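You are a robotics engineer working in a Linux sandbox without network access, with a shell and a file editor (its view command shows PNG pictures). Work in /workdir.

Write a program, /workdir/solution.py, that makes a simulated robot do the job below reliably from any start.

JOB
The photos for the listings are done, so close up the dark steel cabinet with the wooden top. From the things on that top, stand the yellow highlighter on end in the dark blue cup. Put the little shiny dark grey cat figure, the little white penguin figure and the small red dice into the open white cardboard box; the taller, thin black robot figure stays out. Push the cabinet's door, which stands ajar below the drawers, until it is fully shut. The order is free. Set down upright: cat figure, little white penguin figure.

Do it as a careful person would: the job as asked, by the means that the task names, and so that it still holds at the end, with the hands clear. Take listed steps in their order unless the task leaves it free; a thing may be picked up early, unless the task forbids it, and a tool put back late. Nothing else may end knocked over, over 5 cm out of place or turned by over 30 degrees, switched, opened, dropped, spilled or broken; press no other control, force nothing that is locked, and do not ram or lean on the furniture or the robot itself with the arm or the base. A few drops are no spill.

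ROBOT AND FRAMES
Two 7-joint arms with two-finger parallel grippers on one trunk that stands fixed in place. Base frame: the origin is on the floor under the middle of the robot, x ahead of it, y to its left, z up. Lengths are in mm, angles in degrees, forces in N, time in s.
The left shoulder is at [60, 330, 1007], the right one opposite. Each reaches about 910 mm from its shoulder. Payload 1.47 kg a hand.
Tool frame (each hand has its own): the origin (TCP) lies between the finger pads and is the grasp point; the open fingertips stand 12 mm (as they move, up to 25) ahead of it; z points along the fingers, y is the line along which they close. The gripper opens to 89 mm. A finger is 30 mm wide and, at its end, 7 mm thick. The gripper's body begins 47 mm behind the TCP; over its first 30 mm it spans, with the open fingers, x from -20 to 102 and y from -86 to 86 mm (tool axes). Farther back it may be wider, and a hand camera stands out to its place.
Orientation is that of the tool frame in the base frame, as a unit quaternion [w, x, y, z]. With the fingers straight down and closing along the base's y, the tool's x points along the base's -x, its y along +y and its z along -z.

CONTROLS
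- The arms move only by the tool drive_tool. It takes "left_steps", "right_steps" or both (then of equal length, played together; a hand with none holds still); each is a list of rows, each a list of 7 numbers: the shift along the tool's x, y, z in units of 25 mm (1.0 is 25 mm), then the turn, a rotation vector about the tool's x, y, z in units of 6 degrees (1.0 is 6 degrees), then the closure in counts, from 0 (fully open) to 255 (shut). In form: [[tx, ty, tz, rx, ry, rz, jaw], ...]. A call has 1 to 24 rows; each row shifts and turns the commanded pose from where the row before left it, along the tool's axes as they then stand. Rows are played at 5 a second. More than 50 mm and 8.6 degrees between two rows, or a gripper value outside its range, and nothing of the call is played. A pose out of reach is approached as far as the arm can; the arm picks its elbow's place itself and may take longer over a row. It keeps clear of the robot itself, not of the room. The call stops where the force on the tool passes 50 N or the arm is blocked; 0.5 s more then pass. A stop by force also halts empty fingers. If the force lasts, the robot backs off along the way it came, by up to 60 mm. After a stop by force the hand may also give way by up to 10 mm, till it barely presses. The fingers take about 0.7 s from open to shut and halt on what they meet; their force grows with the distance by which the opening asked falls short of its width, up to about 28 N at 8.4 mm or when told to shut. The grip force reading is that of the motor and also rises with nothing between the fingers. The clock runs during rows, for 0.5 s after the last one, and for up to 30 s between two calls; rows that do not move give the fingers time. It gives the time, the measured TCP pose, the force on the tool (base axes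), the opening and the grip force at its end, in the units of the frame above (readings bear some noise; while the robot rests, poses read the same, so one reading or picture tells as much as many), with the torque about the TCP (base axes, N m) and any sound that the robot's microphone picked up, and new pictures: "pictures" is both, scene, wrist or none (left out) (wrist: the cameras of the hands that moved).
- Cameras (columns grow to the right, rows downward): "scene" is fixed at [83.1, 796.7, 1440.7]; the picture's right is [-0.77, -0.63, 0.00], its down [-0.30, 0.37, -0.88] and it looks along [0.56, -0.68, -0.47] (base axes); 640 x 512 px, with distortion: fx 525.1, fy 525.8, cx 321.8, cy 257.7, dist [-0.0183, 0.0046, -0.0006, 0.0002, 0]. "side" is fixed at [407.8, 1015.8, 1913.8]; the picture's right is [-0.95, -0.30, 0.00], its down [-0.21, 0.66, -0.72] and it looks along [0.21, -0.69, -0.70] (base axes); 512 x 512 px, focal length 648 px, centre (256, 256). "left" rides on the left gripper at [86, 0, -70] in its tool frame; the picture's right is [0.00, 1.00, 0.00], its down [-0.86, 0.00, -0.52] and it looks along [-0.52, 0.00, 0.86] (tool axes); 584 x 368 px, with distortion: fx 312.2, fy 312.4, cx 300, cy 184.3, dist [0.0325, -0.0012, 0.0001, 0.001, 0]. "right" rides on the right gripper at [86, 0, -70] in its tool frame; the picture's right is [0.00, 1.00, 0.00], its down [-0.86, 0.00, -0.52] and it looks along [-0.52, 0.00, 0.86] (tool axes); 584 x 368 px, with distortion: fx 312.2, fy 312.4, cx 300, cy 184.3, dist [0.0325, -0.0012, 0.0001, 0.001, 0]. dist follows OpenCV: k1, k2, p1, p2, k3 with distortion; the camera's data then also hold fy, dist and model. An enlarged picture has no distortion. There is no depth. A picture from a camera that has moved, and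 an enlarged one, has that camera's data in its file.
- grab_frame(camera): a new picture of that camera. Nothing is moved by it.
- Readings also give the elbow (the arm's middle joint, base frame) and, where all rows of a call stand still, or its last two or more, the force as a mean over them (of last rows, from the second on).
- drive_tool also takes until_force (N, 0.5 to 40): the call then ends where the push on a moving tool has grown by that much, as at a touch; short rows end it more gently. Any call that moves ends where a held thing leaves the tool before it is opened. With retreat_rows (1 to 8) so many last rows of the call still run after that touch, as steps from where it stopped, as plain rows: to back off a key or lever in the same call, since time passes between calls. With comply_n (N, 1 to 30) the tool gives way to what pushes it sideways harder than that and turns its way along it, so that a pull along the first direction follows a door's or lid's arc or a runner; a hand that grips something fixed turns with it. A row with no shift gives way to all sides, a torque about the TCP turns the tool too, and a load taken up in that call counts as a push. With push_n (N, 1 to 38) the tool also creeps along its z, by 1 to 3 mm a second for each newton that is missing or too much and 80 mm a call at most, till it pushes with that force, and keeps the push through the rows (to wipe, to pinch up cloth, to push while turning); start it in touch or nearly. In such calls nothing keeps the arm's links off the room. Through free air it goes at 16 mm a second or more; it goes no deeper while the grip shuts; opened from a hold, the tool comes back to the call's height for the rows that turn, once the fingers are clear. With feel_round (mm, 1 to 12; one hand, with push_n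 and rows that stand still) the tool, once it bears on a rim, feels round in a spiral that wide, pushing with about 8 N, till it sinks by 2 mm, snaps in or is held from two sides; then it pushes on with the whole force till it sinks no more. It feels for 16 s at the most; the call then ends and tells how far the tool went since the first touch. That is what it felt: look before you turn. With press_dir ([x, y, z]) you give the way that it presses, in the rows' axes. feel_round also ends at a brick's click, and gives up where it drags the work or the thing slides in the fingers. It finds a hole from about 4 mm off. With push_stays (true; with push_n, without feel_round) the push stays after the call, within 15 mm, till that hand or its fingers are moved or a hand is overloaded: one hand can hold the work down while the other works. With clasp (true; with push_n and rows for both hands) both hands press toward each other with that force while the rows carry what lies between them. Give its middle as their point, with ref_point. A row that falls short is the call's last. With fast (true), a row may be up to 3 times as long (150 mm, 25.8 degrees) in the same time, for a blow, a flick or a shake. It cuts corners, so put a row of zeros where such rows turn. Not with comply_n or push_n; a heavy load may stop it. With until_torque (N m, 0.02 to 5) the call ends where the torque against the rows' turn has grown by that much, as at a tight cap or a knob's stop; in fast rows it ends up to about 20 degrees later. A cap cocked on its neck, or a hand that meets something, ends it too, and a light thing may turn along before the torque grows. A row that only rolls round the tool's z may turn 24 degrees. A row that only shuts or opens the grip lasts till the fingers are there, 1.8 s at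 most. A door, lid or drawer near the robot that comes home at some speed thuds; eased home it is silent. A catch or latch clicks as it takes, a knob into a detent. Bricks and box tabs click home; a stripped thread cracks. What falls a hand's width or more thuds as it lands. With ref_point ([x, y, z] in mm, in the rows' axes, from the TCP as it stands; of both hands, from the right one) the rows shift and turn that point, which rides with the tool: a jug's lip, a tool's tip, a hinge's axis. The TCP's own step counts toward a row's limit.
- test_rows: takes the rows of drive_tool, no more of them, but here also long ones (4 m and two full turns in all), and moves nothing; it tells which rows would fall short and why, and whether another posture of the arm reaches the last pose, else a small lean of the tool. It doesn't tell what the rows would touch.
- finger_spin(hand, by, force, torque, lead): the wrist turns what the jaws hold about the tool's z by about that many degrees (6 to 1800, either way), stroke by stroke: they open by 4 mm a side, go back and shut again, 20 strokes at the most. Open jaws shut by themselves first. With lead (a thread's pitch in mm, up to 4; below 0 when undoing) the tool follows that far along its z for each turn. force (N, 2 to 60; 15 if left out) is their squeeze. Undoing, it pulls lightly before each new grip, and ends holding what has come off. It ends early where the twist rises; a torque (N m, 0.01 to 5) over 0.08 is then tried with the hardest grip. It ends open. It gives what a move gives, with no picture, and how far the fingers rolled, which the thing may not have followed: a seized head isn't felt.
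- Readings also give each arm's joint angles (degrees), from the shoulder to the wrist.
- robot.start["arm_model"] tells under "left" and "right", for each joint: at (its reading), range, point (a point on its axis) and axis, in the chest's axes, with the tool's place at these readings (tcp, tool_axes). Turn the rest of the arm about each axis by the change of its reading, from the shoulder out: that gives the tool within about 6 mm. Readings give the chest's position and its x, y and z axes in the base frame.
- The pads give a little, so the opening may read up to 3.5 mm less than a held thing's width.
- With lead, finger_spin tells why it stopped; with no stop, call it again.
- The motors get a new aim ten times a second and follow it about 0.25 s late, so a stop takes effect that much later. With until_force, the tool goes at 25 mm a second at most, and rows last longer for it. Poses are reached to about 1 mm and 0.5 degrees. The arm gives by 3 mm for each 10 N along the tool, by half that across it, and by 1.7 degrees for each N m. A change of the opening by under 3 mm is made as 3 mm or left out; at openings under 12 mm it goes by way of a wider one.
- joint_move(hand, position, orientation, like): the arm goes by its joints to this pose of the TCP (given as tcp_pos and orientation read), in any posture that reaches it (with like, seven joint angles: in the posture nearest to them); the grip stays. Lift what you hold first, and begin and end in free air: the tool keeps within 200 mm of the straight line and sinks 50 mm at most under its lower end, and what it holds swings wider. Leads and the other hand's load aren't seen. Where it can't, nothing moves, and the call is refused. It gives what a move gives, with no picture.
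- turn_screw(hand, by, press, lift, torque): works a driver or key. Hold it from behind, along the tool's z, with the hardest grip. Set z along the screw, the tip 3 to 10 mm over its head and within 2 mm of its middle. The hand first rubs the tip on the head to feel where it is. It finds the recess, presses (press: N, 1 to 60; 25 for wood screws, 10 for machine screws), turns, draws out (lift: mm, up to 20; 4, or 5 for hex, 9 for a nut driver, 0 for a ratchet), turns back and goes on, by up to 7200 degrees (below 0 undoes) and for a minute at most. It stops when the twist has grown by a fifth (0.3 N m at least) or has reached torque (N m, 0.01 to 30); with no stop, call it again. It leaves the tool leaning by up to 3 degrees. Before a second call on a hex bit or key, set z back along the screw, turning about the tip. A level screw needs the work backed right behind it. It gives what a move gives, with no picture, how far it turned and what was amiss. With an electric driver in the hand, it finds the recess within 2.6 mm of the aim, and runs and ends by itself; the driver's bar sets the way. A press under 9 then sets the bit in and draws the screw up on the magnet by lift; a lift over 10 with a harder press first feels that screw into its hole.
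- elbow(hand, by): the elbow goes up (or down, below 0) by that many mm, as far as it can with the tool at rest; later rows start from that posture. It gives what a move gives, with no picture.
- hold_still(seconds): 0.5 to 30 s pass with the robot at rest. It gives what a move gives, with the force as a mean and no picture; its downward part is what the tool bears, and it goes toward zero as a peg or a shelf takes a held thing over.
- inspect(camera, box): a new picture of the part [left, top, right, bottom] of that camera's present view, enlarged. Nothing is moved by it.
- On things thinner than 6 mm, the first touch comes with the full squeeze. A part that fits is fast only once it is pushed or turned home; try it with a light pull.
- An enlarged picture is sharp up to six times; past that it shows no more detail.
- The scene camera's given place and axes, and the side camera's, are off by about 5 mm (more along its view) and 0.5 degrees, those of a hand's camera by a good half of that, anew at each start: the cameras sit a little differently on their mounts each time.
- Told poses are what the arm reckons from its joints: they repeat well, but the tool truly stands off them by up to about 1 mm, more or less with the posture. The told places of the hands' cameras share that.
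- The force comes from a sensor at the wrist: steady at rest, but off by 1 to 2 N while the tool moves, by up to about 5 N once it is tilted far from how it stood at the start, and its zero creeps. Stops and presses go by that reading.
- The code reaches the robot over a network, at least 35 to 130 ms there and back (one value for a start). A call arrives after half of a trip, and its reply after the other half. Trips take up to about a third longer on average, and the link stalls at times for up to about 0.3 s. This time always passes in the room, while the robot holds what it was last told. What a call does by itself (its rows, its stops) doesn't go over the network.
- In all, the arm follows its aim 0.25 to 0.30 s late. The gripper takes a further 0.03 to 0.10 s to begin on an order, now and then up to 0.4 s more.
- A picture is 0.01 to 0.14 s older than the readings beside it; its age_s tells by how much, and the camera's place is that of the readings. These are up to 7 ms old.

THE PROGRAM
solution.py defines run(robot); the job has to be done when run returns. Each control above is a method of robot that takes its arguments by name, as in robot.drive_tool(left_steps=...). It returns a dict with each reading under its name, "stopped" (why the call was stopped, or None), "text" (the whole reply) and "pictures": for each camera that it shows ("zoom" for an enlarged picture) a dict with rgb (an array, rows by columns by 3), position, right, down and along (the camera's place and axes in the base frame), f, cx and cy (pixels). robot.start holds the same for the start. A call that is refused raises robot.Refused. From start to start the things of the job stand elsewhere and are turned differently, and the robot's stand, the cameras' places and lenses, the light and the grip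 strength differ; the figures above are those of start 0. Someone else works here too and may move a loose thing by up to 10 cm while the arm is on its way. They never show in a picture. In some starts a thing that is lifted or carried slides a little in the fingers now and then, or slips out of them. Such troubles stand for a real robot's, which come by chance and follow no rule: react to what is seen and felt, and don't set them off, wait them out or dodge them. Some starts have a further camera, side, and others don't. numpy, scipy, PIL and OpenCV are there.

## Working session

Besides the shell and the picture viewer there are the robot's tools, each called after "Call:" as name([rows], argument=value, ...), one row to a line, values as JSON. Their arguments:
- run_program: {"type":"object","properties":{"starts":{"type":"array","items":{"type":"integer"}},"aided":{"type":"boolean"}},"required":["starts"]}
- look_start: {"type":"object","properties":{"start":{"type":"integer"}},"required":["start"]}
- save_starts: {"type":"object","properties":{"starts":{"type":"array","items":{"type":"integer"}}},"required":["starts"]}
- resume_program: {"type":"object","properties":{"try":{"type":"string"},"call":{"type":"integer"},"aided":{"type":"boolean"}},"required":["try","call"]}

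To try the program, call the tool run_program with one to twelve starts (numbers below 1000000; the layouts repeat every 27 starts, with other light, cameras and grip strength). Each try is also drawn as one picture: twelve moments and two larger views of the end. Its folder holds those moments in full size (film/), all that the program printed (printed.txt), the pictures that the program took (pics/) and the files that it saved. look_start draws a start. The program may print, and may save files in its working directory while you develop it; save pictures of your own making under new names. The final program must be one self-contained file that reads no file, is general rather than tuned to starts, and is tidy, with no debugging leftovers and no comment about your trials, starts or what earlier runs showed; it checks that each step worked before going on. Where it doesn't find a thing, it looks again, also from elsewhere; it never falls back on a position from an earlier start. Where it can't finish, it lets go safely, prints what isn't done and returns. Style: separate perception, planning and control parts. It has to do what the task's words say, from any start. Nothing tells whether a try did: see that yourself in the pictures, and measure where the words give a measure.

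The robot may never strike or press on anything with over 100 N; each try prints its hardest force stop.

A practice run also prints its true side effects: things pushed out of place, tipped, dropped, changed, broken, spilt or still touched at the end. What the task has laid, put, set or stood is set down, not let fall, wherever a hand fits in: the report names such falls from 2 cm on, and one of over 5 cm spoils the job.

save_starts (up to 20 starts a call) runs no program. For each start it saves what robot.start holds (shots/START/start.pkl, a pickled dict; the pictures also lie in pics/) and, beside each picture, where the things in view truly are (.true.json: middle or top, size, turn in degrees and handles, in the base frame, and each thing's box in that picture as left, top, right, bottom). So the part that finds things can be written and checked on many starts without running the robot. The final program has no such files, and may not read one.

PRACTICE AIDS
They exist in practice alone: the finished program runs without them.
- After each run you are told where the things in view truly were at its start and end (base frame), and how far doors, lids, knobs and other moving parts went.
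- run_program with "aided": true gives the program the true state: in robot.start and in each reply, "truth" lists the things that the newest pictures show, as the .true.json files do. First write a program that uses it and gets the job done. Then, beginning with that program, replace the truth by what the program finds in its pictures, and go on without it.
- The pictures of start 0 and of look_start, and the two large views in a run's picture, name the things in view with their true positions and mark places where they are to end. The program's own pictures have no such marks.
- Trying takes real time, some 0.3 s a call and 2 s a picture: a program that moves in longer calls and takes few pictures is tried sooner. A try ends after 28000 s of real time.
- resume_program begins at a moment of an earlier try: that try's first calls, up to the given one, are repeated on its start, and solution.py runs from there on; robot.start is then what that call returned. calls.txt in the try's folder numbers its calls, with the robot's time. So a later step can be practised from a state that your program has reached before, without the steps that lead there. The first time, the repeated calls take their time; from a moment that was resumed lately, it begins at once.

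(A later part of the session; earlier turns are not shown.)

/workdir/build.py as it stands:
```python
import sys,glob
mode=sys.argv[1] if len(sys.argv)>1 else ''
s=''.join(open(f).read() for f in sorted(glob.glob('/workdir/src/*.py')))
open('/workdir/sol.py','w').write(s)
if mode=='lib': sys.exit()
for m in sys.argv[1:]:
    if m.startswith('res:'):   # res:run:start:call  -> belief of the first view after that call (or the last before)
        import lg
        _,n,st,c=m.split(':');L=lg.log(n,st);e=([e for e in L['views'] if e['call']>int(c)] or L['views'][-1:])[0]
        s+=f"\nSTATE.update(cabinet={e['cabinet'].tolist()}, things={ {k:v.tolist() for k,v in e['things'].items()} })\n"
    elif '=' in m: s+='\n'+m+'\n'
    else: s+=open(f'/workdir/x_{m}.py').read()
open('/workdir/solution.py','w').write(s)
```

```bash
cd /workdir && cat src/40_control* src/50_job*
```

```text
# ======================================================================================
# CONTROL
# ======================================================================================

class Rig:
    """The robot's controls, in terms of poses and postures."""

    ROW_SHIFT, ROW_TURN, MOST_ROWS, SHUT = 25.0, 6.0, 24, 255
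    LONGEST_HOP = np.radians(28)

    def __init__(self, robot):
        self.robot, self.readings, self.postures = robot, {}, {}
        self.cameras, self.sounds = list(robot.start["pictures"]), []
        self.closure = dict.fromkeys(HANDS, 0)
        self.loads = dict.fromkeys(HANDS)  # spheres, in the tool's frame, of what each hand holds
        self.note(robot.start)

    def note(self, reply):
        self.readings.update(reply)
        self.sounds.append(str(reply.get("heard")))
        for hand in HANDS:
            self.postures[hand] = np.radians(READING_ZERO + READING_SIGN[hand] * self.readings[f"{hand}_joint angles"])

    def call(self, control, **arguments):
        try:
            reply = getattr(self.robot, control)(**arguments)
        except self.robot.Refused as refusal:
            raise Setback(f"{control} was refused: {refusal}") from refusal
        self.note(reply)
        return reply

    def picture(self, camera):
        return self.call("grab_frame", camera=camera)["pictures"][camera]

    def body(self):
        """Spheres that stand in for the arms and what they hold."""
        spheres = []
        for hand, load in self.loads.items():
            gripper = gripper_spheres(self.opening(hand))
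            spheres.append(arm_spheres(hand, self.postures[hand], gripper if load is None else np.r_[gripper, load + (0, 0, 0, 4)]))
        return np.concatenate(spheres)

    def pose(self, hand):
        pose = shift(*self.readings[f"{hand}_tcp_pos"])
        pose[:3, :3] = Rotation.from_quat(np.roll(self.readings[f"{hand}_orientation"], -1)).as_matrix()
        return pose

    def opening(self, hand):
        return self.readings[f"{hand}_gripper_width"]

    def force(self, hand):
        return np.array(self.readings[f"{hand}_wrist_force"])

    def holds_something(self, hand):
        return self.closure[hand] == self.SHUT and self.opening(hand) > 4

    def play(self, hand, rows, **options):
        """Play rows of shifts and turns. Returns why they were stopped, or None."""
        rows = [[float(value) for value in row] + [self.closure[hand]] for row in rows]
        for first in range(0, len(rows), self.MOST_ROWS):
            stopped = self.call("drive_tool", **{f"{hand}_steps": rows[first:first + self.MOST_ROWS]}, **options)["stopped"]
            if stopped:
                return stopped
        return None

    def follow(self, hand, poses, pace=16.0, **options):
        """Drive the tool straight from pose to pose, by `pace` mm a row at most."""
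        here, rows = self.pose(hand), []
        for pose in poses:
            distance, angle = pose_gap(here, pose)
            count = int(max(distance / pace, angle / 4)) + 1
            for there in blend(here, pose, np.arange(1, count + 1) / count):
                step, here = np.linalg.inv(here) @ there, there
                twist = Rotation.from_matrix(step[:3, :3]).as_rotvec(degrees=True)
                rows.append([*step[:3, 3] / self.ROW_SHIFT, *twist / self.ROW_TURN])
        return self.play(hand, rows + [np.zeros(6)] * ("until_force" not in options), **options)

    def reach(self, hand, poses, pace=16.0, slack=5.0, **options):
        """Like follow, but the last pose has to be reached."""
        stopped = self.follow(hand, poses, pace, **options)
        distance, angle = pose_gap(self.pose(hand), poses[-1])
        if stopped or max(distance, angle) > slack:
            raise Setback(f"the {hand} hand fell short by {distance:.0f} mm: {stopped or 'out of reach'}")

    def touch(self, hand, pose, force, pace):
        """Move gently toward the pose till something resists close to it, or twice at one place. Returns whether it did."""
        stops = [pose]
        while len(stops) < 8 and self.follow(hand, [pose], pace, until_force=force):
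            stops.append(self.pose(hand))
            if pose_gap(stops[-1], pose)[0] < 4 or pose_gap(*stops[-2:])[0] < 1.5:
                return True
        return False

    def withdraw(self, hand, way):
        """Rise along what is left of a way that leads up into free air."""
        ahead = way[way[:, 2, 3] > self.pose(hand)[2, 3] + 2]
        return self.follow(hand, ahead, pace=11) if len(ahead) else None

    def run_through(self, hand, postures):
        """Take the arm through the postures by its joints, in hops short enough to keep to the straight lines."""
        for start, end in zip(postures, postures[1:]):
            for q in np.linspace(start, end, int(np.abs(end - start).max() / self.LONGEST_HOP) + 2)[1:]:
                pose = tool_at(hand, q)
                stopped = self.call("joint_move", hand=hand, position=pose[:3, 3].tolist(),
                                    orientation=np.roll(Rotation.from_matrix(pose[:3, :3]).as_quat(), 1).tolist(),
                                    like=(READING_SIGN[hand] * (np.degrees(q) - READING_ZERO)).tolist())["stopped"]
                centres = arm_centres(hand, link_frames(hand, np.array([q, self.postures[hand]])))
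                if stopped or norm((centres[:, 0] - centres[:, 1]).T).max() > 45:
                    raise Setback(f"the {hand} arm left its path: {stopped or 'it took another posture'}")

    def set_opening(self, hand, opening):
        closure = int(np.interp(opening, (0, 18.7, 54.1, 88.9), (self.SHUT, 200, 100, 0)))
        if closure != self.closure[hand]:
            self.closure[hand] = closure
            self.play(hand, [np.zeros(6)])


# ======================================================================================
# THE JOB
# ======================================================================================

class Drift(Setback):
    """A thing was seen somewhat off its expected place; its new pose is known."""


class Job:
    ORDER = (PEN, DICE, PENGUIN, CAT)
    MOST_ATTEMPTS = 12
    GUARD = 8.0  # N: no descent goes on against more
    # Spots of the top to look at, in the cabinet's frame, and from how far. Later rounds follow if something is missing.
    SURVEY = ((((150, 280), (150, 70), (150, -130)), 420),
              (((130, -180), (330, -60), (110, 60), (330, 230), (110, 300), (230, 540)), 320))
    DOOR_LOOKOUTS = (((-110, -330, DOOR_TOP), 600, 10), ((-110, -400, DOOR_TOP), 450, 25))

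    def __init__(self, robot):
        self.rig = Rig(robot)
        self.eyes = Eyes(self.rig)
        self.world, self.door_is_shut = None, False

    # ---- Getting about.

    def go(self, hand, postures):
        """Bring the arm into the first of the postures that it finds a free way to. Returns its index."""
        rig, space = self.rig, Space(self.world, hand)
        for index in sorted({0, 1, len(postures) // 3, 2 * len(postures) // 3} & set(range(len(postures)))):
            path = free_path(space, rig.postures[hand], postures[index], rig.opening(hand), rig.loads[hand])
            if path is not None:
                rig.run_through(hand, path)
                return index
        raise Setback(f"the {hand} arm finds no free way")

    def park(self, hand):
        if np.abs(self.rig.postures[hand] - PARKED[hand]).max() > 0.1:
            self.go(hand, [PARKED[hand]])

    def travel(self, hand, postures):
        """Like go, with the other arm out of the way and empty jaws shut."""
        self.park(other_hand(hand))
        self.rig.set_opening(hand, 0)
        return self.go(hand, postures)

    # ---- Looking.

    def look(self, hand, target, distance, slant, **aim):
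        """Views of the target: one from the hand's camera, or none if the arm cannot get it there."""
        postures = viewpoints(Space(self.world.with_idle_arm_parked(hand), hand), target, distance, slant, **aim)
        if not len(postures):
            return []
        self.travel(hand, postures)
        return [self.eyes.view(hand)]

    def find_furniture(self):
        """Find the cabinet in the start's pictures, or else in more that are taken with the hands turned."""
        views = [self.eyes.view(*item) for item in self.rig.robot.start["pictures"].items()]
        for swing in (25, -50, 25):
            self.world = world_from(views, self.rig.postures)
            if self.world:
                return
            for hand in HANDS:
                self.rig.reach(hand, [self.rig.pose(hand) @ turn("z", swing)])
            views = [self.eyes.view(camera) for camera in self.rig.cameras]
        raise Setback("the cabinet is nowhere to be seen")

    def scout(self):
        """The hand that is nearer to the middle of the top."""
        centre = apply(self.world.cabinet, SURFACE.mean(0))
        return min(HANDS, key=lambda hand: norm(SHOULDER[hand] - centre))

    def survey(self):
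        """Look over the top, then into the box and the cup, then more closely, till nothing is missing."""
        world, hand, views = self.world, self.scout(), []
        for spots, distance in self.SURVEY:
            for spot in spots:
                views += self.look(hand, apply(world.cabinet, (*spot, TOP)), distance, 25)
            world.cabinet = find_cabinet(views, world.cabinet).pose
            world.things = things_on_top(views, world)
            if BOX in world.things and set(world.missing()) & set(GOALS):
                self.look_into_box(hand)
            if CUP in world.things and PEN in world.missing():
                self.look_into_cup(hand)
            if not world.missing():
                return

    def examine(self, name):
        """Look at a figure on the top closely, from two sides."""
        views, spot = [], middle(name, self.world.things[name])
        for slant, aside in ((12, -50), (35, 50)):
            views += self.look(self.scout(), spot, 200, slant, aside=aside, raised=9)
        pose = examined(name, views, self.world)
        if pose is None:
            raise Setback(f"the {name} is not where it was")
        self.world.things[name] = pose

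    def look_into_box(self, hand):
        views, centre = [], self.world.things[BOX][:3, 3]
        for aside in (-50, 50):
            views += self.look(hand, centre, 250, 22, aside=aside, raised=9)
        box = tracked(BOX, views, self.world)
        if box is not None:
            self.world.things[BOX] = box
        check_box(views, self.world)

    def look_into_cup(self, hand):
        world, cup = self.world, self.world.things[CUP]
        world.things.pop(PEN, None)
        for aside in (0, 60, -60):
            for view in self.look(hand, cup[:3, 3] + CUP_HEIGHT * UP, 190, 5, aside=aside, raised=9):
                if shows_pen_in_cup(view, world):
                    world.things[PEN] = cup @ shift(z=CUP_FLOOR)
                    return

    def find_container(self, hand, container):
        """Look for the cup or the box, with a thing in the hand, after it has been moved."""
        world, views = self.world, self.eyes.fixed_views()
        for distance in (260, 380):
            views += self.look(hand, world.things[container][:3, 3], distance, 30, raised=9)
            others = world.with_things({name: pose for name, pose in world.things.items() if name not in world.contents(container)})
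            for fit in sightings(container, views, others)[:1]:
                world.things = {**others.things, container: fit.pose}
                if container == BOX and set(world.missing()) & set(GOALS):
                    self.look_into_box(hand)
                return

    # ---- Picking and placing.

    def descend(self, hand, way, stops, name):
        """Go down the way from stop to stop, looking each time whether the named thing is still there.

        Returns the way, shifted to where the thing was seen from the upper stops.
        """
        world = self.world
        for stop in stops:
            self.rig.reach(hand, [way[stop]], pace=5, until_force=self.GUARD)
            before, seen = world.things[name], tracked(name, [self.eyes.view(hand)], world)
            is_high = stop >= len(way) - 2
            if seen is None or displacement(name, before, seen) > (25 if is_high else 9):
                raise Setback(f"the {name} is not where it was")
            if is_high:
                world.things[name] = seen
                if displacement(name, before, seen) > 7:
                    raise Drift(f"the {name} is a little off")
                way = moved(way, middle(name, seen) - middle(name, before))
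        return way

    def pick(self, move):
        rig, hand, name = self.rig, move.hand, move.name
        take = select(move.takes, self.travel(hand, move.takes.high))
        way = take.way
        try:
            self.eyes.calibrate(hand)
            rig.set_opening(hand, take.opening)
            way = self.descend(hand, way, [4, 3, 2, 1], name)
            rig.reach(hand, way[:1], pace=4, until_force=self.GUARD)
            rig.set_opening(hand, 0)
            way = safe_lift(self.world, move, take, way)
            del self.world.things[name]
            self.world.held = name
            rig.loads[hand] = placed(np.linalg.inv(move.grip), SHAPES[name].spheres)
        finally:
            rig.withdraw(hand, way)
        if not rig.holds_something(hand):
            raise Setback(f"the {name} is not in the hand")

    def set_down(self, move, rests):
        """Set the held thing down at its goal, or at one of the rests on the top if any are given."""
        rig, world, hand, name = self.rig, self.world, move.hand, move.name
        puts = plan_puts(world, move, rig.opening(hand) + 9, rests)
        put = select(puts, self.travel(hand, puts.high))
        way = put.way
        try:
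            if rests:
                rig.reach(hand, way[:1:-1], pace=5, until_force=self.GUARD)
            else:
                way = self.descend(hand, way, [4, 3, 2], GOALS[name])
            rig.touch(hand, moved(way[0], -1.5 * UP), force=4, pace=1.2)
            if not rig.holds_something(hand):
                raise Setback(f"the {name} slipped out")
            rig.set_opening(hand, put.opening)
            rig.loads[hand] = world.held = None
            world.things[name] = moved(put.thing, (way[0] - put.way[0])[:3, 3])
        finally:
            rig.withdraw(hand, way)

    def place(self, move):
        """Set the held thing down as planned, or if that keeps failing on a free spot of the top."""
        hand, name, is_stale = move.hand, move.name, False
        for attempt in range(7):
            try:
                if attempt > 4:
                    return self.set_down(move, upright_rests(self.world, name) + lying_rests(self.world, name))
                if is_stale:
                    self.find_container(hand, GOALS[name])
                return self.set_down(move, [] if move.rest is None else [move.rest])
            except Setback as setback:
                if not self.rig.holds_something(hand):
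                    raise
                is_stale = not isinstance(setback, Drift)
        raise Setback(f"there is no place for the {name}")

    def let_go(self):
        """Leave the hands empty. What one still holds is lowered till it rests on something."""
        rig = self.rig
        for hand in HANDS:
            above = rig.pose(hand)
            if rig.holds_something(hand) and rig.touch(hand, moved(above, (TOP - above[2, 3]) * UP), force=4, pace=3):
                rig.set_opening(hand, rig.opening(hand) + 14)
                rig.withdraw(hand, above[None])
            rig.loads[hand] = self.world.held = None

    def advance(self, name):
        """Bring the thing one move nearer to its goal, and look at the outcome. Returns whether there is a way on."""
        world, goal = self.world, GOALS[name]
        if {name, goal} & set(world.missing()):
            self.survey()
        if {name, goal} & set(world.missing()) or world.is_stowed(name):
            return False
        if name in FIGURES and name not in world.contents(BOX):
            self.examine(name)
        move = plan_move(world, name)
        if move is None and name in FIGURES and not is_upright(world.things[name]):
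            move = plan_fetch(world, name)
        if move is None:
            print(f"No hand can bring the {name} into the {goal} from where it is")
            return False
        self.pick(move)
        self.place(move)
        if name in world.contents(goal):
            (self.look_into_cup if goal == CUP else self.look_into_box)(move.hand)
        return True

    def stow(self, name):
        for _ in range(self.MOST_ATTEMPTS):
            try:
                if self.world.is_stowed(name) or not self.advance(name):
                    break
            except Drift:
                continue
            except Setback as setback:
                print(f"Looking again, since {setback}")
                self.let_go()
                self.world.things.pop(name, None)

    # ---- The door.

    def look_at_door(self, lookout):
        """The angle at which the door is seen to stand ajar, or None."""
        spot, distance, slant = lookout
        return find_door_angle(self.look(self.scout(), apply(self.world.cabinet, spot), distance, slant), self.world.cabinet)

    def push_door(self):
        """Push the door till it stops. Returns whether it latched, or stopped flush with the cabinet's front."""
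        rig, pushes, inward = self.rig, door_pushes(self.world), self.world.cabinet[:3, 0]
        if not pushes:
            raise Setback("no hand reaches the door")
        hand = pushes[0].hand
        pushes = [push for push in pushes if push.hand == hand]
        push = pushes[self.travel(hand, [push.posture for push in pushes])]
        heard_before = len(rig.sounds)
        try:
            rig.reach(hand, push.descent, pace=5, slack=12, until_force=15)
            try:
                rig.reach(hand, push.swing[:-1], pace=5, slack=12, until_force=25)
                stopped = rig.follow(hand, [push.swing[-1], moved(push.swing[-1], 15 * inward)], pace=2, until_force=12)
                gap = (push.swing[-1] - rig.pose(hand))[:3, 3] @ inward
            finally:
                rig.follow(hand, [push.swing[2], push.descent[-1]], pace=20)
        finally:
            rig.withdraw(hand, np.array(push.descent[::-1]))
        return any("click" in sound for sound in rig.sounds[heard_before:]) or (stopped and abs(gap) < 8)

    def shut_door(self):
        world = self.world
        for lookout in 2 * self.DOOR_LOOKOUTS:
            try:
                world.door_angle = self.look_at_door(lookout) or max(world.door_angle, 8.0)
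                if self.push_door():
                    world.door_angle = 0.0
                    self.door_is_shut = self.look_at_door(lookout) is None
                if self.door_is_shut:
                    return
            except Setback as setback:
                print(f"Trying the door again, since {setback}")

    # ---- All of it.

    def work(self):
        self.find_furniture()
        for name in 2 * self.ORDER:
            self.stow(name)
        self.shut_door()
        for hand in HANDS:
            self.park(hand)

    def undone(self):
        left = [f"the {name} is not in the {goal} as asked" for name, goal in GOALS.items()
                if not (self.world and self.world.is_stowed(name))]
        return left + ["the door is not shut"] * (not self.door_is_shut)


def run(robot):
    job = Job(robot)
    try:
        job.work()
    except Setback as setback:
        print(f"Stopped, since {setback}")
    print("Not done: " + "; ".join(job.undone()) if job.undone() else "All done.")
```

```bash
cd /workdir && cat mc.py && cat x_dev.py && cat off.py && cat ed.py && cat lg.py
```

```text
from off import *
mode,seed,count=sys.argv[1],int(sys.argv[2]),int(sys.argv[3]);R=np.random.default_rng(seed);res={}
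for k in range(count):
    s=int(R.integers(27));w=world(s);n=[PEN,DICE,PENGUIN,CAT][R.integers(4)] if mode!='box' else FIGURES[R.integers(2)]
    if mode!='box' and len(sys.argv)>4: n=[x for x in GOALS if x.startswith(sys.argv[4])][0]
    w,_=play(w,ORD[1:ORD.index(n)] if n!=PEN else [],[])
    if n!=PEN: del w.things[PEN]
    for t in range(200):
        c=middle(n,w.things[n])[:2]+R.normal(size=2)*45
        if mode=='way': c=c+R.uniform(0.2,1)*(w.things[GOALS[n]][:2,3]-c)
        if mode=='box': c=apply(w.things[BOX],(*R.uniform(-1,1,2)*(75,50),0))[:2]
        p=shift(*c,TOP)@turn('z',R.uniform(0,90)) if n==DICE else lying_pose(n,*c,R.uniform(0,360),TOP+3*(mode=='box'))
        sp=Space(w,'left',without=(n,));S=SHAPES[n].spheres
        if w.on_top((*c,0)) and least_gap(sp.obstacles,carried(p[None],S),S[:,3])[0]>0 and w.is_within(BOX,(*c,0))==(mode=='box') and not w.is_within(CUP,(*c,0)): break
    w.things[n]=p;out=[];t=time.time();_,ok=play(w,[n],out)
    res.setdefault(n,[]).append(ok)
    if not ok:
        I=np.linalg.inv(w.cabinet);d=lambda o:least_gap([o],carried(p[None],S),S[:,3])[0]
        print(s,n[:3],apply(I,(*c,0))[:2].round(),f"dir{heading((I@p)[:3,2]):.0f} reach",[int(norm(np.r_[c,TOP]-SHOULDER[h])) for h in HANDS],f"box{d(box_walls(w.things[BOX])):.0f} cup{d(cup_wall(w.things[CUP])):.0f} any{least_gap(sp.obstacles,carried(p[None],S),S[:,3])[0]:.0f}",' | '.join(out),flush=True)
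print({n[:3]:f'{sum(v)}/{len(v)}' for n,v in res.items()})


# ---------------- dev logging
import pickle as _pk, time as _tm, traceback as _tb
np.set_printoptions(precision=1, suppress=True, linewidth=170)
LOG, VIEWS, TAG, JOB, TRUTH = [], [], [''], [None], {}
TN = {'little cat figure': CAT, 'little penguin figure': PENGUIN, 'dice': DICE, 'highlighter': PEN, 'pen cup': CUP, 'brush cup': CUP, 'open white box': BOX, 'open box': BOX}
def say(*a):
    with open('notes.txt', 'a') as f: print(f"{JOB[0].rig.readings['clock']:.0f}", *a, file=f)
_call = Rig.call
def _logged(self, control, **a):
    r = _call(self, control, **a)
    for t in r.get('truth') or ():
        if t['name'] in TN: TRUTH[TN[t['name']]] = t
    LOG.append(dict(control=control, args=a, tag=TAG[-1], reply={k: v for k, v in {**self.readings, **r}.items() if k not in ('pictures', 'arm_model')}))
    if r.get('stopped') and 'as much as was asked' not in r['stopped']: say('STOP', len(LOG), r['stopped'][:70])
    if r.get('heard') and 'click' not in r['heard']: say('HEARD', r['heard'])
    return r
Rig.call = _logged
_view = Eyes.view
def _viewed(self, camera, picture=None):
    if len(VIEWS) > MOST_VIEWS: raise RuntimeError('too many pictures')
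    picture = picture or self.rig.picture(camera)
    v = _view(self, camera, picture); w = JOB[0].world
    VIEWS.append(dict(camera=camera, picture=picture, position=v.position, body=self.rig.body(), tag=TAG[-1], call=len(LOG), truth=dict(TRUTH),
                      cabinet=w and w.cabinet, things=w and dict(w.things), tool=self.rig.pose(camera) if camera in HANDS else None))
    return v
Eyes.view = _viewed
def _errs(w, names):
    out = ''
    for n in names:
        if n not in w.things: out += f' {n[:3]}:MISSING'; continue
        p = w.things[n]; out += f" {n[:3]}{'' if is_upright(p) else '/L'}"
        if n in TRUTH:
            t = TRUTH[n]; out += f"{np.round(middle(n, p) - t.get('centre', t.get('top')))[:2].astype(int).tolist()}".replace(' ', '')
            if n in FIGURES and (t.get('tilt', 0) > 30) == is_upright(p): out += f"!TILT{t['tilt']}"
        else: out += str(np.round(middle(n, p)[:2]).astype(int).tolist()).replace(' ', '')
    return out
def _wrap(method, describe):
    inner = getattr(Job, method)
    def outer(self, *a, **k):
        JOB[0] = self; TAG.append(method); n0 = len(LOG)
        try: r = inner(self, *a, **k)
        except Setback as e:
            say(f'#{n0}', method, 'X', str(e)[:110]); raise
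        finally: TAG.pop()
        say(f'#{n0}', method, describe(self, r, *a)); return r
    setattr(Job, method, outer)
_wrap('find_furniture', lambda j, r: f"{j.world.cabinet[:2, 3]} {heading(j.world.cabinet[:3, 0]):.1f} door {j.world.door_angle}")
_wrap('survey', lambda j, r: _errs(j.world, LOOKS))
_wrap('examine', lambda j, r, n: _errs(j.world, [n]))
_wrap('look_into_box', lambda j, r, h: _errs(j.world, [BOX] + j.world.contents(BOX)) + f" missing {j.world.missing()}")
_wrap('look_into_cup', lambda j, r, h: _errs(j.world, [CUP, PEN]))
_wrap('find_container', lambda j, r, h, c: _errs(j.world, [c]))
_wrap('pick', lambda j, r, m: f"{m.name[:4]} {m.hand[0]} cost {m.cost:.1f} w{j.rig.opening(m.hand)} h{np.linalg.norm(m.grip[:3,3]):.0f} rest {m.rest is not None}")
_wrap('set_down', lambda j, r, m, rests: _errs(j.world, [m.name]) + f" tilt {TRUTH.get(m.name, {}).get('tilt')}")
_wrap('look_at_door', lambda j, r, l: r)
_wrap('push_door', lambda j, r: r)
_touch = Rig.touch
def _touched(self, hand, pose, **k):
    r = _touch(self, hand, pose, **k); say(f"   touch {r} dz{(self.pose(hand) - pose)[2, 3]:.1f} w{self.opening(hand)}"); return r
Rig.touch = _touched
STATE, MOST_VIEWS = {}, 125
def _restore(self):
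    JOB[0] = self
    self.world = World(np.array(STATE['cabinet']), self.rig.postures); self.world.door_angle = 25.0
    self.world.things = {k: np.array(v) for k, v in STATE['things'].items()}
    for h in HANDS: self.rig.closure[h] = int(np.interp(self.rig.opening(h), (0, 18.7, 54.1, 88.9), (255, 200, 100, 0)))
_run = run
def run(robot):
    if STATE:
        real = robot
        class R:
            Refused = real.Refused
            start = {**real.start, 'pictures': {'scene': None, 'left': None, 'right': None}}
            def __getattr__(self, k): return getattr(real, k)
        robot = R(); Job.find_furniture = _restore
    try:
        _run(robot)
    except Exception:
        print(_tb.format_exc()[-900:])
    _pk.dump(dict(start={k: v for k, v in robot.start.items() if k != 'pictures'}, log=LOG, views=VIEWS), open('log.pkl', 'wb'))
import os,dev,time,sys
from sol import *
np.set_printoptions(precision=1,suppress=True,linewidth=170)
NAMES={CAT:'little cat figure',PENGUIN:'little penguin figure',DICE:'dice',PEN:'highlighter',CUP:'pen cup',BOX:'open white box'}
WIDTH={CAT:15,PENGUIN:16,DICE:19,PEN:16}
def world(s):
    p,R,a=dev.frame(s);th=dev.truth(s);d=dev.load(s)
    w=World(shift(*p)@turn('z',a),{});w.door_angle=25
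    for n,k in NAMES.items():
        t=th.get(k) or th.get({'pen cup':'brush cup','open white box':'open box'}[k]) or dict(top=[260,640,0],yaw=0);c=t.get('centre',t.get('top'))
        w.things[n]=lying_pose(n,c[0],c[1],t['yaw']+180) if n==PEN else shift(c[0],c[1],TOP)@turn('z',t['yaw'])
    w.things[ROBOT_FIGURE]=w.cabinet@shift(291,330,TOP)
    for h in HANDS: w.postures[h]=np.radians(READING_ZERO+READING_SIGN[h]*np.array(d[h+'_joint angles']))
    return w
def tilt(T): return f"{np.degrees(np.arccos(-T[2,2]))*np.sign(T[2,0]+1e-9):.0f}"
def play(w,todo,out):
    todo=list(todo);ok=True
    for it in range(10):
        if not todo: break
        n=todo[0];m=plan_move(w,n)
        if m is None and n in FIGURES and not is_upright(w.things[n]): m=plan_fetch(w,n);out.append('F')
        if m is None: out.append(n[:3]+' NONE');todo.pop(0);ok=False;continue
        w=w.with_idle_arm_parked(m.hand);w=w.with_things({k:v for k,v in w.things.items() if k!=n})
        low=n==PENGUIN and apply(m.grip,(0,0,15))[2]<22
        p=plan_puts(w,m,(24 if low else WIDTH[n])+9,[] if m.rest is None else [m.rest])
        if not len(p.cost): out.append(n[:3]+' NOPUT');todo.pop(0);ok=False;continue
        drop=p.thing[0][2,3]-TOP-3
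        out.append(f"{n[:3]} {m.hand[0]}{'' if m.rest is None else '*'} {m.cost:.1f} t{tilt(m.takes.way[0,0])},{tilt(p.way[0,0])}"+(f' d{drop:.0f}' if n==DICE and drop>1 else ''))
        w.things[n]=p.thing[0]
        if m.rest is None: todo.pop(0)
    return w,ok and not todo
ORD={'a':[PEN,DICE,PENGUIN,CAT],'b':[PEN,PENGUIN,CAT,DICE],'c':[PEN,CAT,PENGUIN,DICE]}[os.getenv('ORD','a')]
if __name__=='__main__':
  for s in [int(a) for a in sys.argv[1:]] or range(27):
    out=[];t=time.time();w=world(s);play(w,ORD,out)
    print(s,f"B{norm(w.things[BOX][:3,3]-SHOULDER['left']):.0f}",' | '.join(out),f'{time.time()-t:.0f}s',flush=True)
def sub(f,a,b,n=1):
    f='/workdir/'+f;s=open(f).read();assert s.count(a)>=1,(f,a);open(f,'w').write(s.replace(a,b) if n==0 else s.replace(a,b,n))
def cut(f,a,b,new):
    """replace from the start of a up to (not including) b"""
    f='/workdir/'+f;s=open(f).read();i=s.index(a);j=s.index(b,i+1) if b else len(s);open(f,'w').write(s[:i]+new+s[j:])
import pickle,glob,numpy as np,dev
from sol import *
np.set_printoptions(precision=1,suppress=True,linewidth=170)
TN = {'little cat figure': CAT, 'little penguin figure': PENGUIN, 'dice': DICE, 'highlighter': PEN, 'pen cup': CUP, 'brush cup': CUP, 'open white box': BOX, 'open box': BOX}
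def log(n,s=''): return pickle.load(open(glob.glob(f'/workdir/runs/{int(n):03d}_start{s}'+('*' if s=='' else ''))[0]+'/log.pkl','rb'))
def tool(r,h):
    T=shift(*r[h+'_tcp_pos']);T[:3,:3]=Rotation.from_quat(np.roll(r[h+'_orientation'],-1)).as_matrix();return T
def tr(r): return {TN[t['name']]:t for t in r.get('truth') or () if t['name'] in TN}
def cen(t): return np.array(t.get('centre',t.get('top')),float)
def mk(e):
    v=View(e['picture']);v.position=e['position'].copy();v.hide(e['body']);return v
def wd(e):
    w=World(e['cabinet'],{});w.things=dict(e['things']);return w
def post(r,h): return READING_ZERO+READING_SIGN[h]*np.array(r[h+'_joint angles'])
def trace(L,a,b,name,h='left'):
    for i in range(a,b):
        e=L['log'][i];r=e['reply'];T=tool(r,h);t=tr(r).get(name)
        print(i+1,e['control'][:5],len(e['args'].get(h+'_steps',[])),f"t{r['clock']:.1f} z{T[2,3]-TOP:.0f} w{r[h+'_gripper_width']} g{r[h+'_grip_force']}",np.array(r[h+'_wrist_force']),
              t and f"{apply(np.linalg.inv(T),cen(t))} z{cen(t)[2]-TOP:.0f} tilt{t.get('tilt')} yaw{t['yaw']:.0f}",(r.get('stopped') or '')[:50])
def crop(v,c,rad,size=250,img=None):
    u=v.project(np.array([c],float))[0];w=v.focus[0]*rad/norm(c-v.position)
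    M=np.array([[size/2/w,0,size/2-u[0]*size/2/w],[0,size/2/w,size/2-u[1]*size/2/w]])
    return cv2.warpAffine(np.clip(v.rgb if img is None else img,0,255).astype(np.uint8),M,(size,size),flags=cv2.INTER_CUBIC)
def grey(ev): return np.dstack([(ev+1)*127]*3)
def ortho(v,c,zaxis,xaxis,S=7,W=44,H=50):
    a,b=np.meshgrid((np.arange(W*S)-W*S/2)/S,(H*S/2-np.arange(H*S))/S)
    P=c+a[...,None]*xaxis+b[...,None]*zaxis
    px=v.project(P.reshape(-1,3)).reshape(H*S,W*S,2).astype(np.float32)
    im=cv2.remap(v.rgb,px,None,cv2.INTER_CUBIC);im=(255*(np.clip(im,0,255)/np.percentile(im,99.5)).clip(0,1)**0.7).astype(np.uint8)
    for k in range(-30,31,5):
        cv2.line(im,(0,int(H*S/2-k*S)),(12 if k%10==0 else 6,int(H*S/2-k*S)),(255,0,0));cv2.line(im,(int(W*S/2+k*S),0),(int(W*S/2+k*S),12 if k%10==0 else 6),(255,0,0))
    return im
```

```bash
cd /workdir; ls runs | tail -20; diff -r src src_v1 | head -150
```

```text
008_start8
009_start11
009_start19
009_start3
010_start19
011_start19
012_start19
013_start19
014_start16
014_start2
014_start3
015_start11
015_start19
015_start2
016_start27
016_start33
016_start40
016_start44
016_start48
016_start51
diff -r src/26_finding.py src_v1/26_finding.py
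167c167
<         if (has_room and fit.filled > (0.25 if name == CUP else 0.45) and fit.match > 0.1 and (name != ROBOT_FIGURE or fit.light < -0.5)
---
>         if (has_room and fit.filled > 0.45 and fit.match > 0.1 and (name != ROBOT_FIGURE or fit.light < -0.5)
diff -r src/28_eyes.py src_v1/28_eyes.py
52,55c52
<     """All things found anew, and those that the views say nothing against.
< 
<     The cup and the box keep their contents unless they have moved.
<     """
---
>     """All things found anew. The cup and the box keep their contents unless they have moved."""
57,62c54
<     loose = [name for name in LOOKS if name not in inside[CUP] + inside[BOX]]
<     find_things(loose, views, seen)
<     for name in set(loose) & set(world.things) - set(seen.things):
<         pose = tracked(name, views, seen.with_things({**seen.things, name: world.things[name]}))
<         if pose is not None:
<             seen.things[name] = pose
---
>     find_things([name for name in LOOKS if name not in inside[CUP] + inside[BOX]], views, seen)
diff -r src/30_planning.py src_v1/30_planning.py
207c207
<         if CUP not in world.things or BOX not in world.things:
---
>         if not world.things:
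diff -r src/34_grasps.py src_v1/34_grasps.py
53,56d52
< def single_grip(tool, release):
<     return Grips(tool[None], None, np.zeros(1), release)
< 
< 
201,207c197,205
< def lying_rests(world, name):
<     return [lying_pose(name, x, y, direction) for x, y, _ in free_spots(world, name) for direction in range(0, 360, 30)]
< 
< 
< def upright_rests(world, name):
<     turns = {PEN: (), DICE: (0, 30, 60)}.get(name, (0,))
<     return [shift(x, y, TOP) @ turn("z", yaw) for x, y, _ in free_spots(world, name) for yaw in turns]
---
> def resting_poses(world, name, lying):
>     """Poses on free spots of the top: upright ones and, if asked for, lying ones."""
>     poses = []
>     for x, y, _ in free_spots(world, name):
>         if name != PEN:
>             poses += [shift(x, y, TOP) @ turn("z", yaw) for yaw in ((0, 30, 60) if name == DICE else (0,))]
>         if lying:
>             poses += [lying_pose(name, x, y, direction) for direction in range(0, 360, 30)]
>     return poses
215,216c213,214
<     opening = max(SHAPES[name].take_opening, grips.release)
<     found = stances(space, name, things[which], grip, np.zeros(len(grip)), grips, opening, TOP, straight_up, owner[which], tries=2)
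---
>     found = stances(space, name, things[which], grip, np.zeros(len(grip)), grips, SHAPES[name].take_opening, TOP,
>                     straight_up, owner[which], tries=2)
237c235
<     rests = upright_rests(world, name) + ([] if is_upright(world.things[name]) else lying_rests(world, name))
---
>     rests = resting_poses(world, name, lying=not is_upright(world.things[name]))
252,287d249
< def plan_fetch(world, name):
<     """A move that only brings a lying figure out to a free spot, pinched at its middle from whichever side has room."""
<     pose, shape, moves = world.things[name], SHAPES[name], []
<     yaw, tilt, along = grid(np.arange(0, 360, 10), (0, 12, 24, 36, 48, 58), (-6, 0, 6))
<     pad_x, pad_z = np.transpose([low_pad_point(angle, shape.lying_height - 1.5) for angle in tilt])
<     tools = shift(*middle(name, pose)) @ turn("z", yaw) @ shift(along) @ leaning(tilt) @ shift(-pad_x, 0, -pad_z)
<     grips = Grips(np.linalg.inv(pose) @ tools, None, np.abs(along) / 4 + tilt / 60, None)
<     floor, rests = TOP + BOX_FLOOR * (name in world.contents(BOX)), lying_rests(world, name)
<     for hand in HANDS if rests else ():
<         space, found = Space(world.with_idle_arm_parked(hand), hand, without=(name,)), []
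<         for opening in range(30, 71, 8):
<             cost = grips.cost + shortfall(gripper_gap(tools, opening, [balls(placed(pose, shape.spheres))]), 6, 1.5)
<             found.append(stances(space, name, np.tile(pose, (len(cost), 1, 1)), np.arange(len(cost)), cost, grips, opening, floor, straight_up))
<         found = ranked(*found)
<         for best in range(min(4, len(found.cost))):
<             grip = grips.tool[found.grip[best]]
<             puts, rows = top_puts(space, name, rests, single_grip(grip, found.opening[best]))
<             if len(rows):
<                 moves.append(Move(name, hand, grip, select(found, [best]), rests[rows[0]], found.cost[best] + puts.cost[0]))
<     return min(moves, key=lambda move: move.cost, default=None)
< 
< 
< def safe_lift(world, move, take, way):
<     """The way up after the grip. A thing near the top's front edge is brought inward first, where there is room."""
<     space, spheres = Space(world, move.hand, without=(move.name,)), SHAPES[move.name].spheres
<     from_edge = apply(np.linalg.inv(world.cabinet), middle(move.name, take.thing))[0]
<     for inward in np.arange(110 - from_edge, 10, -20):
<         stops = np.r_[moved(way[:1], 6 * UP), moved(way[1:], inward * world.cabinet[:3, 0])]
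<         poses = np.concatenate([blend(a, b, np.linspace(0, 1, 8)) for a, b in zip(stops, stops[1:])])
<         q, reached = solve_postures(move.hand, poses, np.tile(take.low, (len(poses), 1)))
<         room = least_gap(space.obstacles, carried(poses @ np.linalg.inv(move.grip), spheres), spheres[:, 3])
<         if reached.all() and min(room.min(), gripper_gap(poses, 25, space.obstacles).min(), space.arm_gap(q).min()) > 10:
<             return stops
<     return way
< 
< 
316c278
<     grips = single_grip(move.grip, release)
---
>     grips = Grips(move.grip[None], np.zeros(1), np.zeros(1), release)
diff -r src/50_job.py src_v1/50_job.py
14c14
<     SURVEY = ((((150, 280), (150, 70), (150, -130)), 420),
---
>     SURVEY = ((((210, 280), (210, 70), (210, -130)), 420),
158d157
<             way = safe_lift(self.world, move, take, way)
193c192
<                     return self.set_down(move, upright_rests(self.world, name) + lying_rests(self.world, name))
---
>                     return self.set_down(move, resting_poses(self.world, name, lying=True))
223,224d221
<         if move is None and name in FIGURES and not is_upright(world.things[name]):
<             move = plan_fetch(world, name)
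```

```bash
cd /workdir && python3 build.py dev && python3 -c "import ast;ast.parse(open('solution.py').read())"
```

```text
(no output)
```

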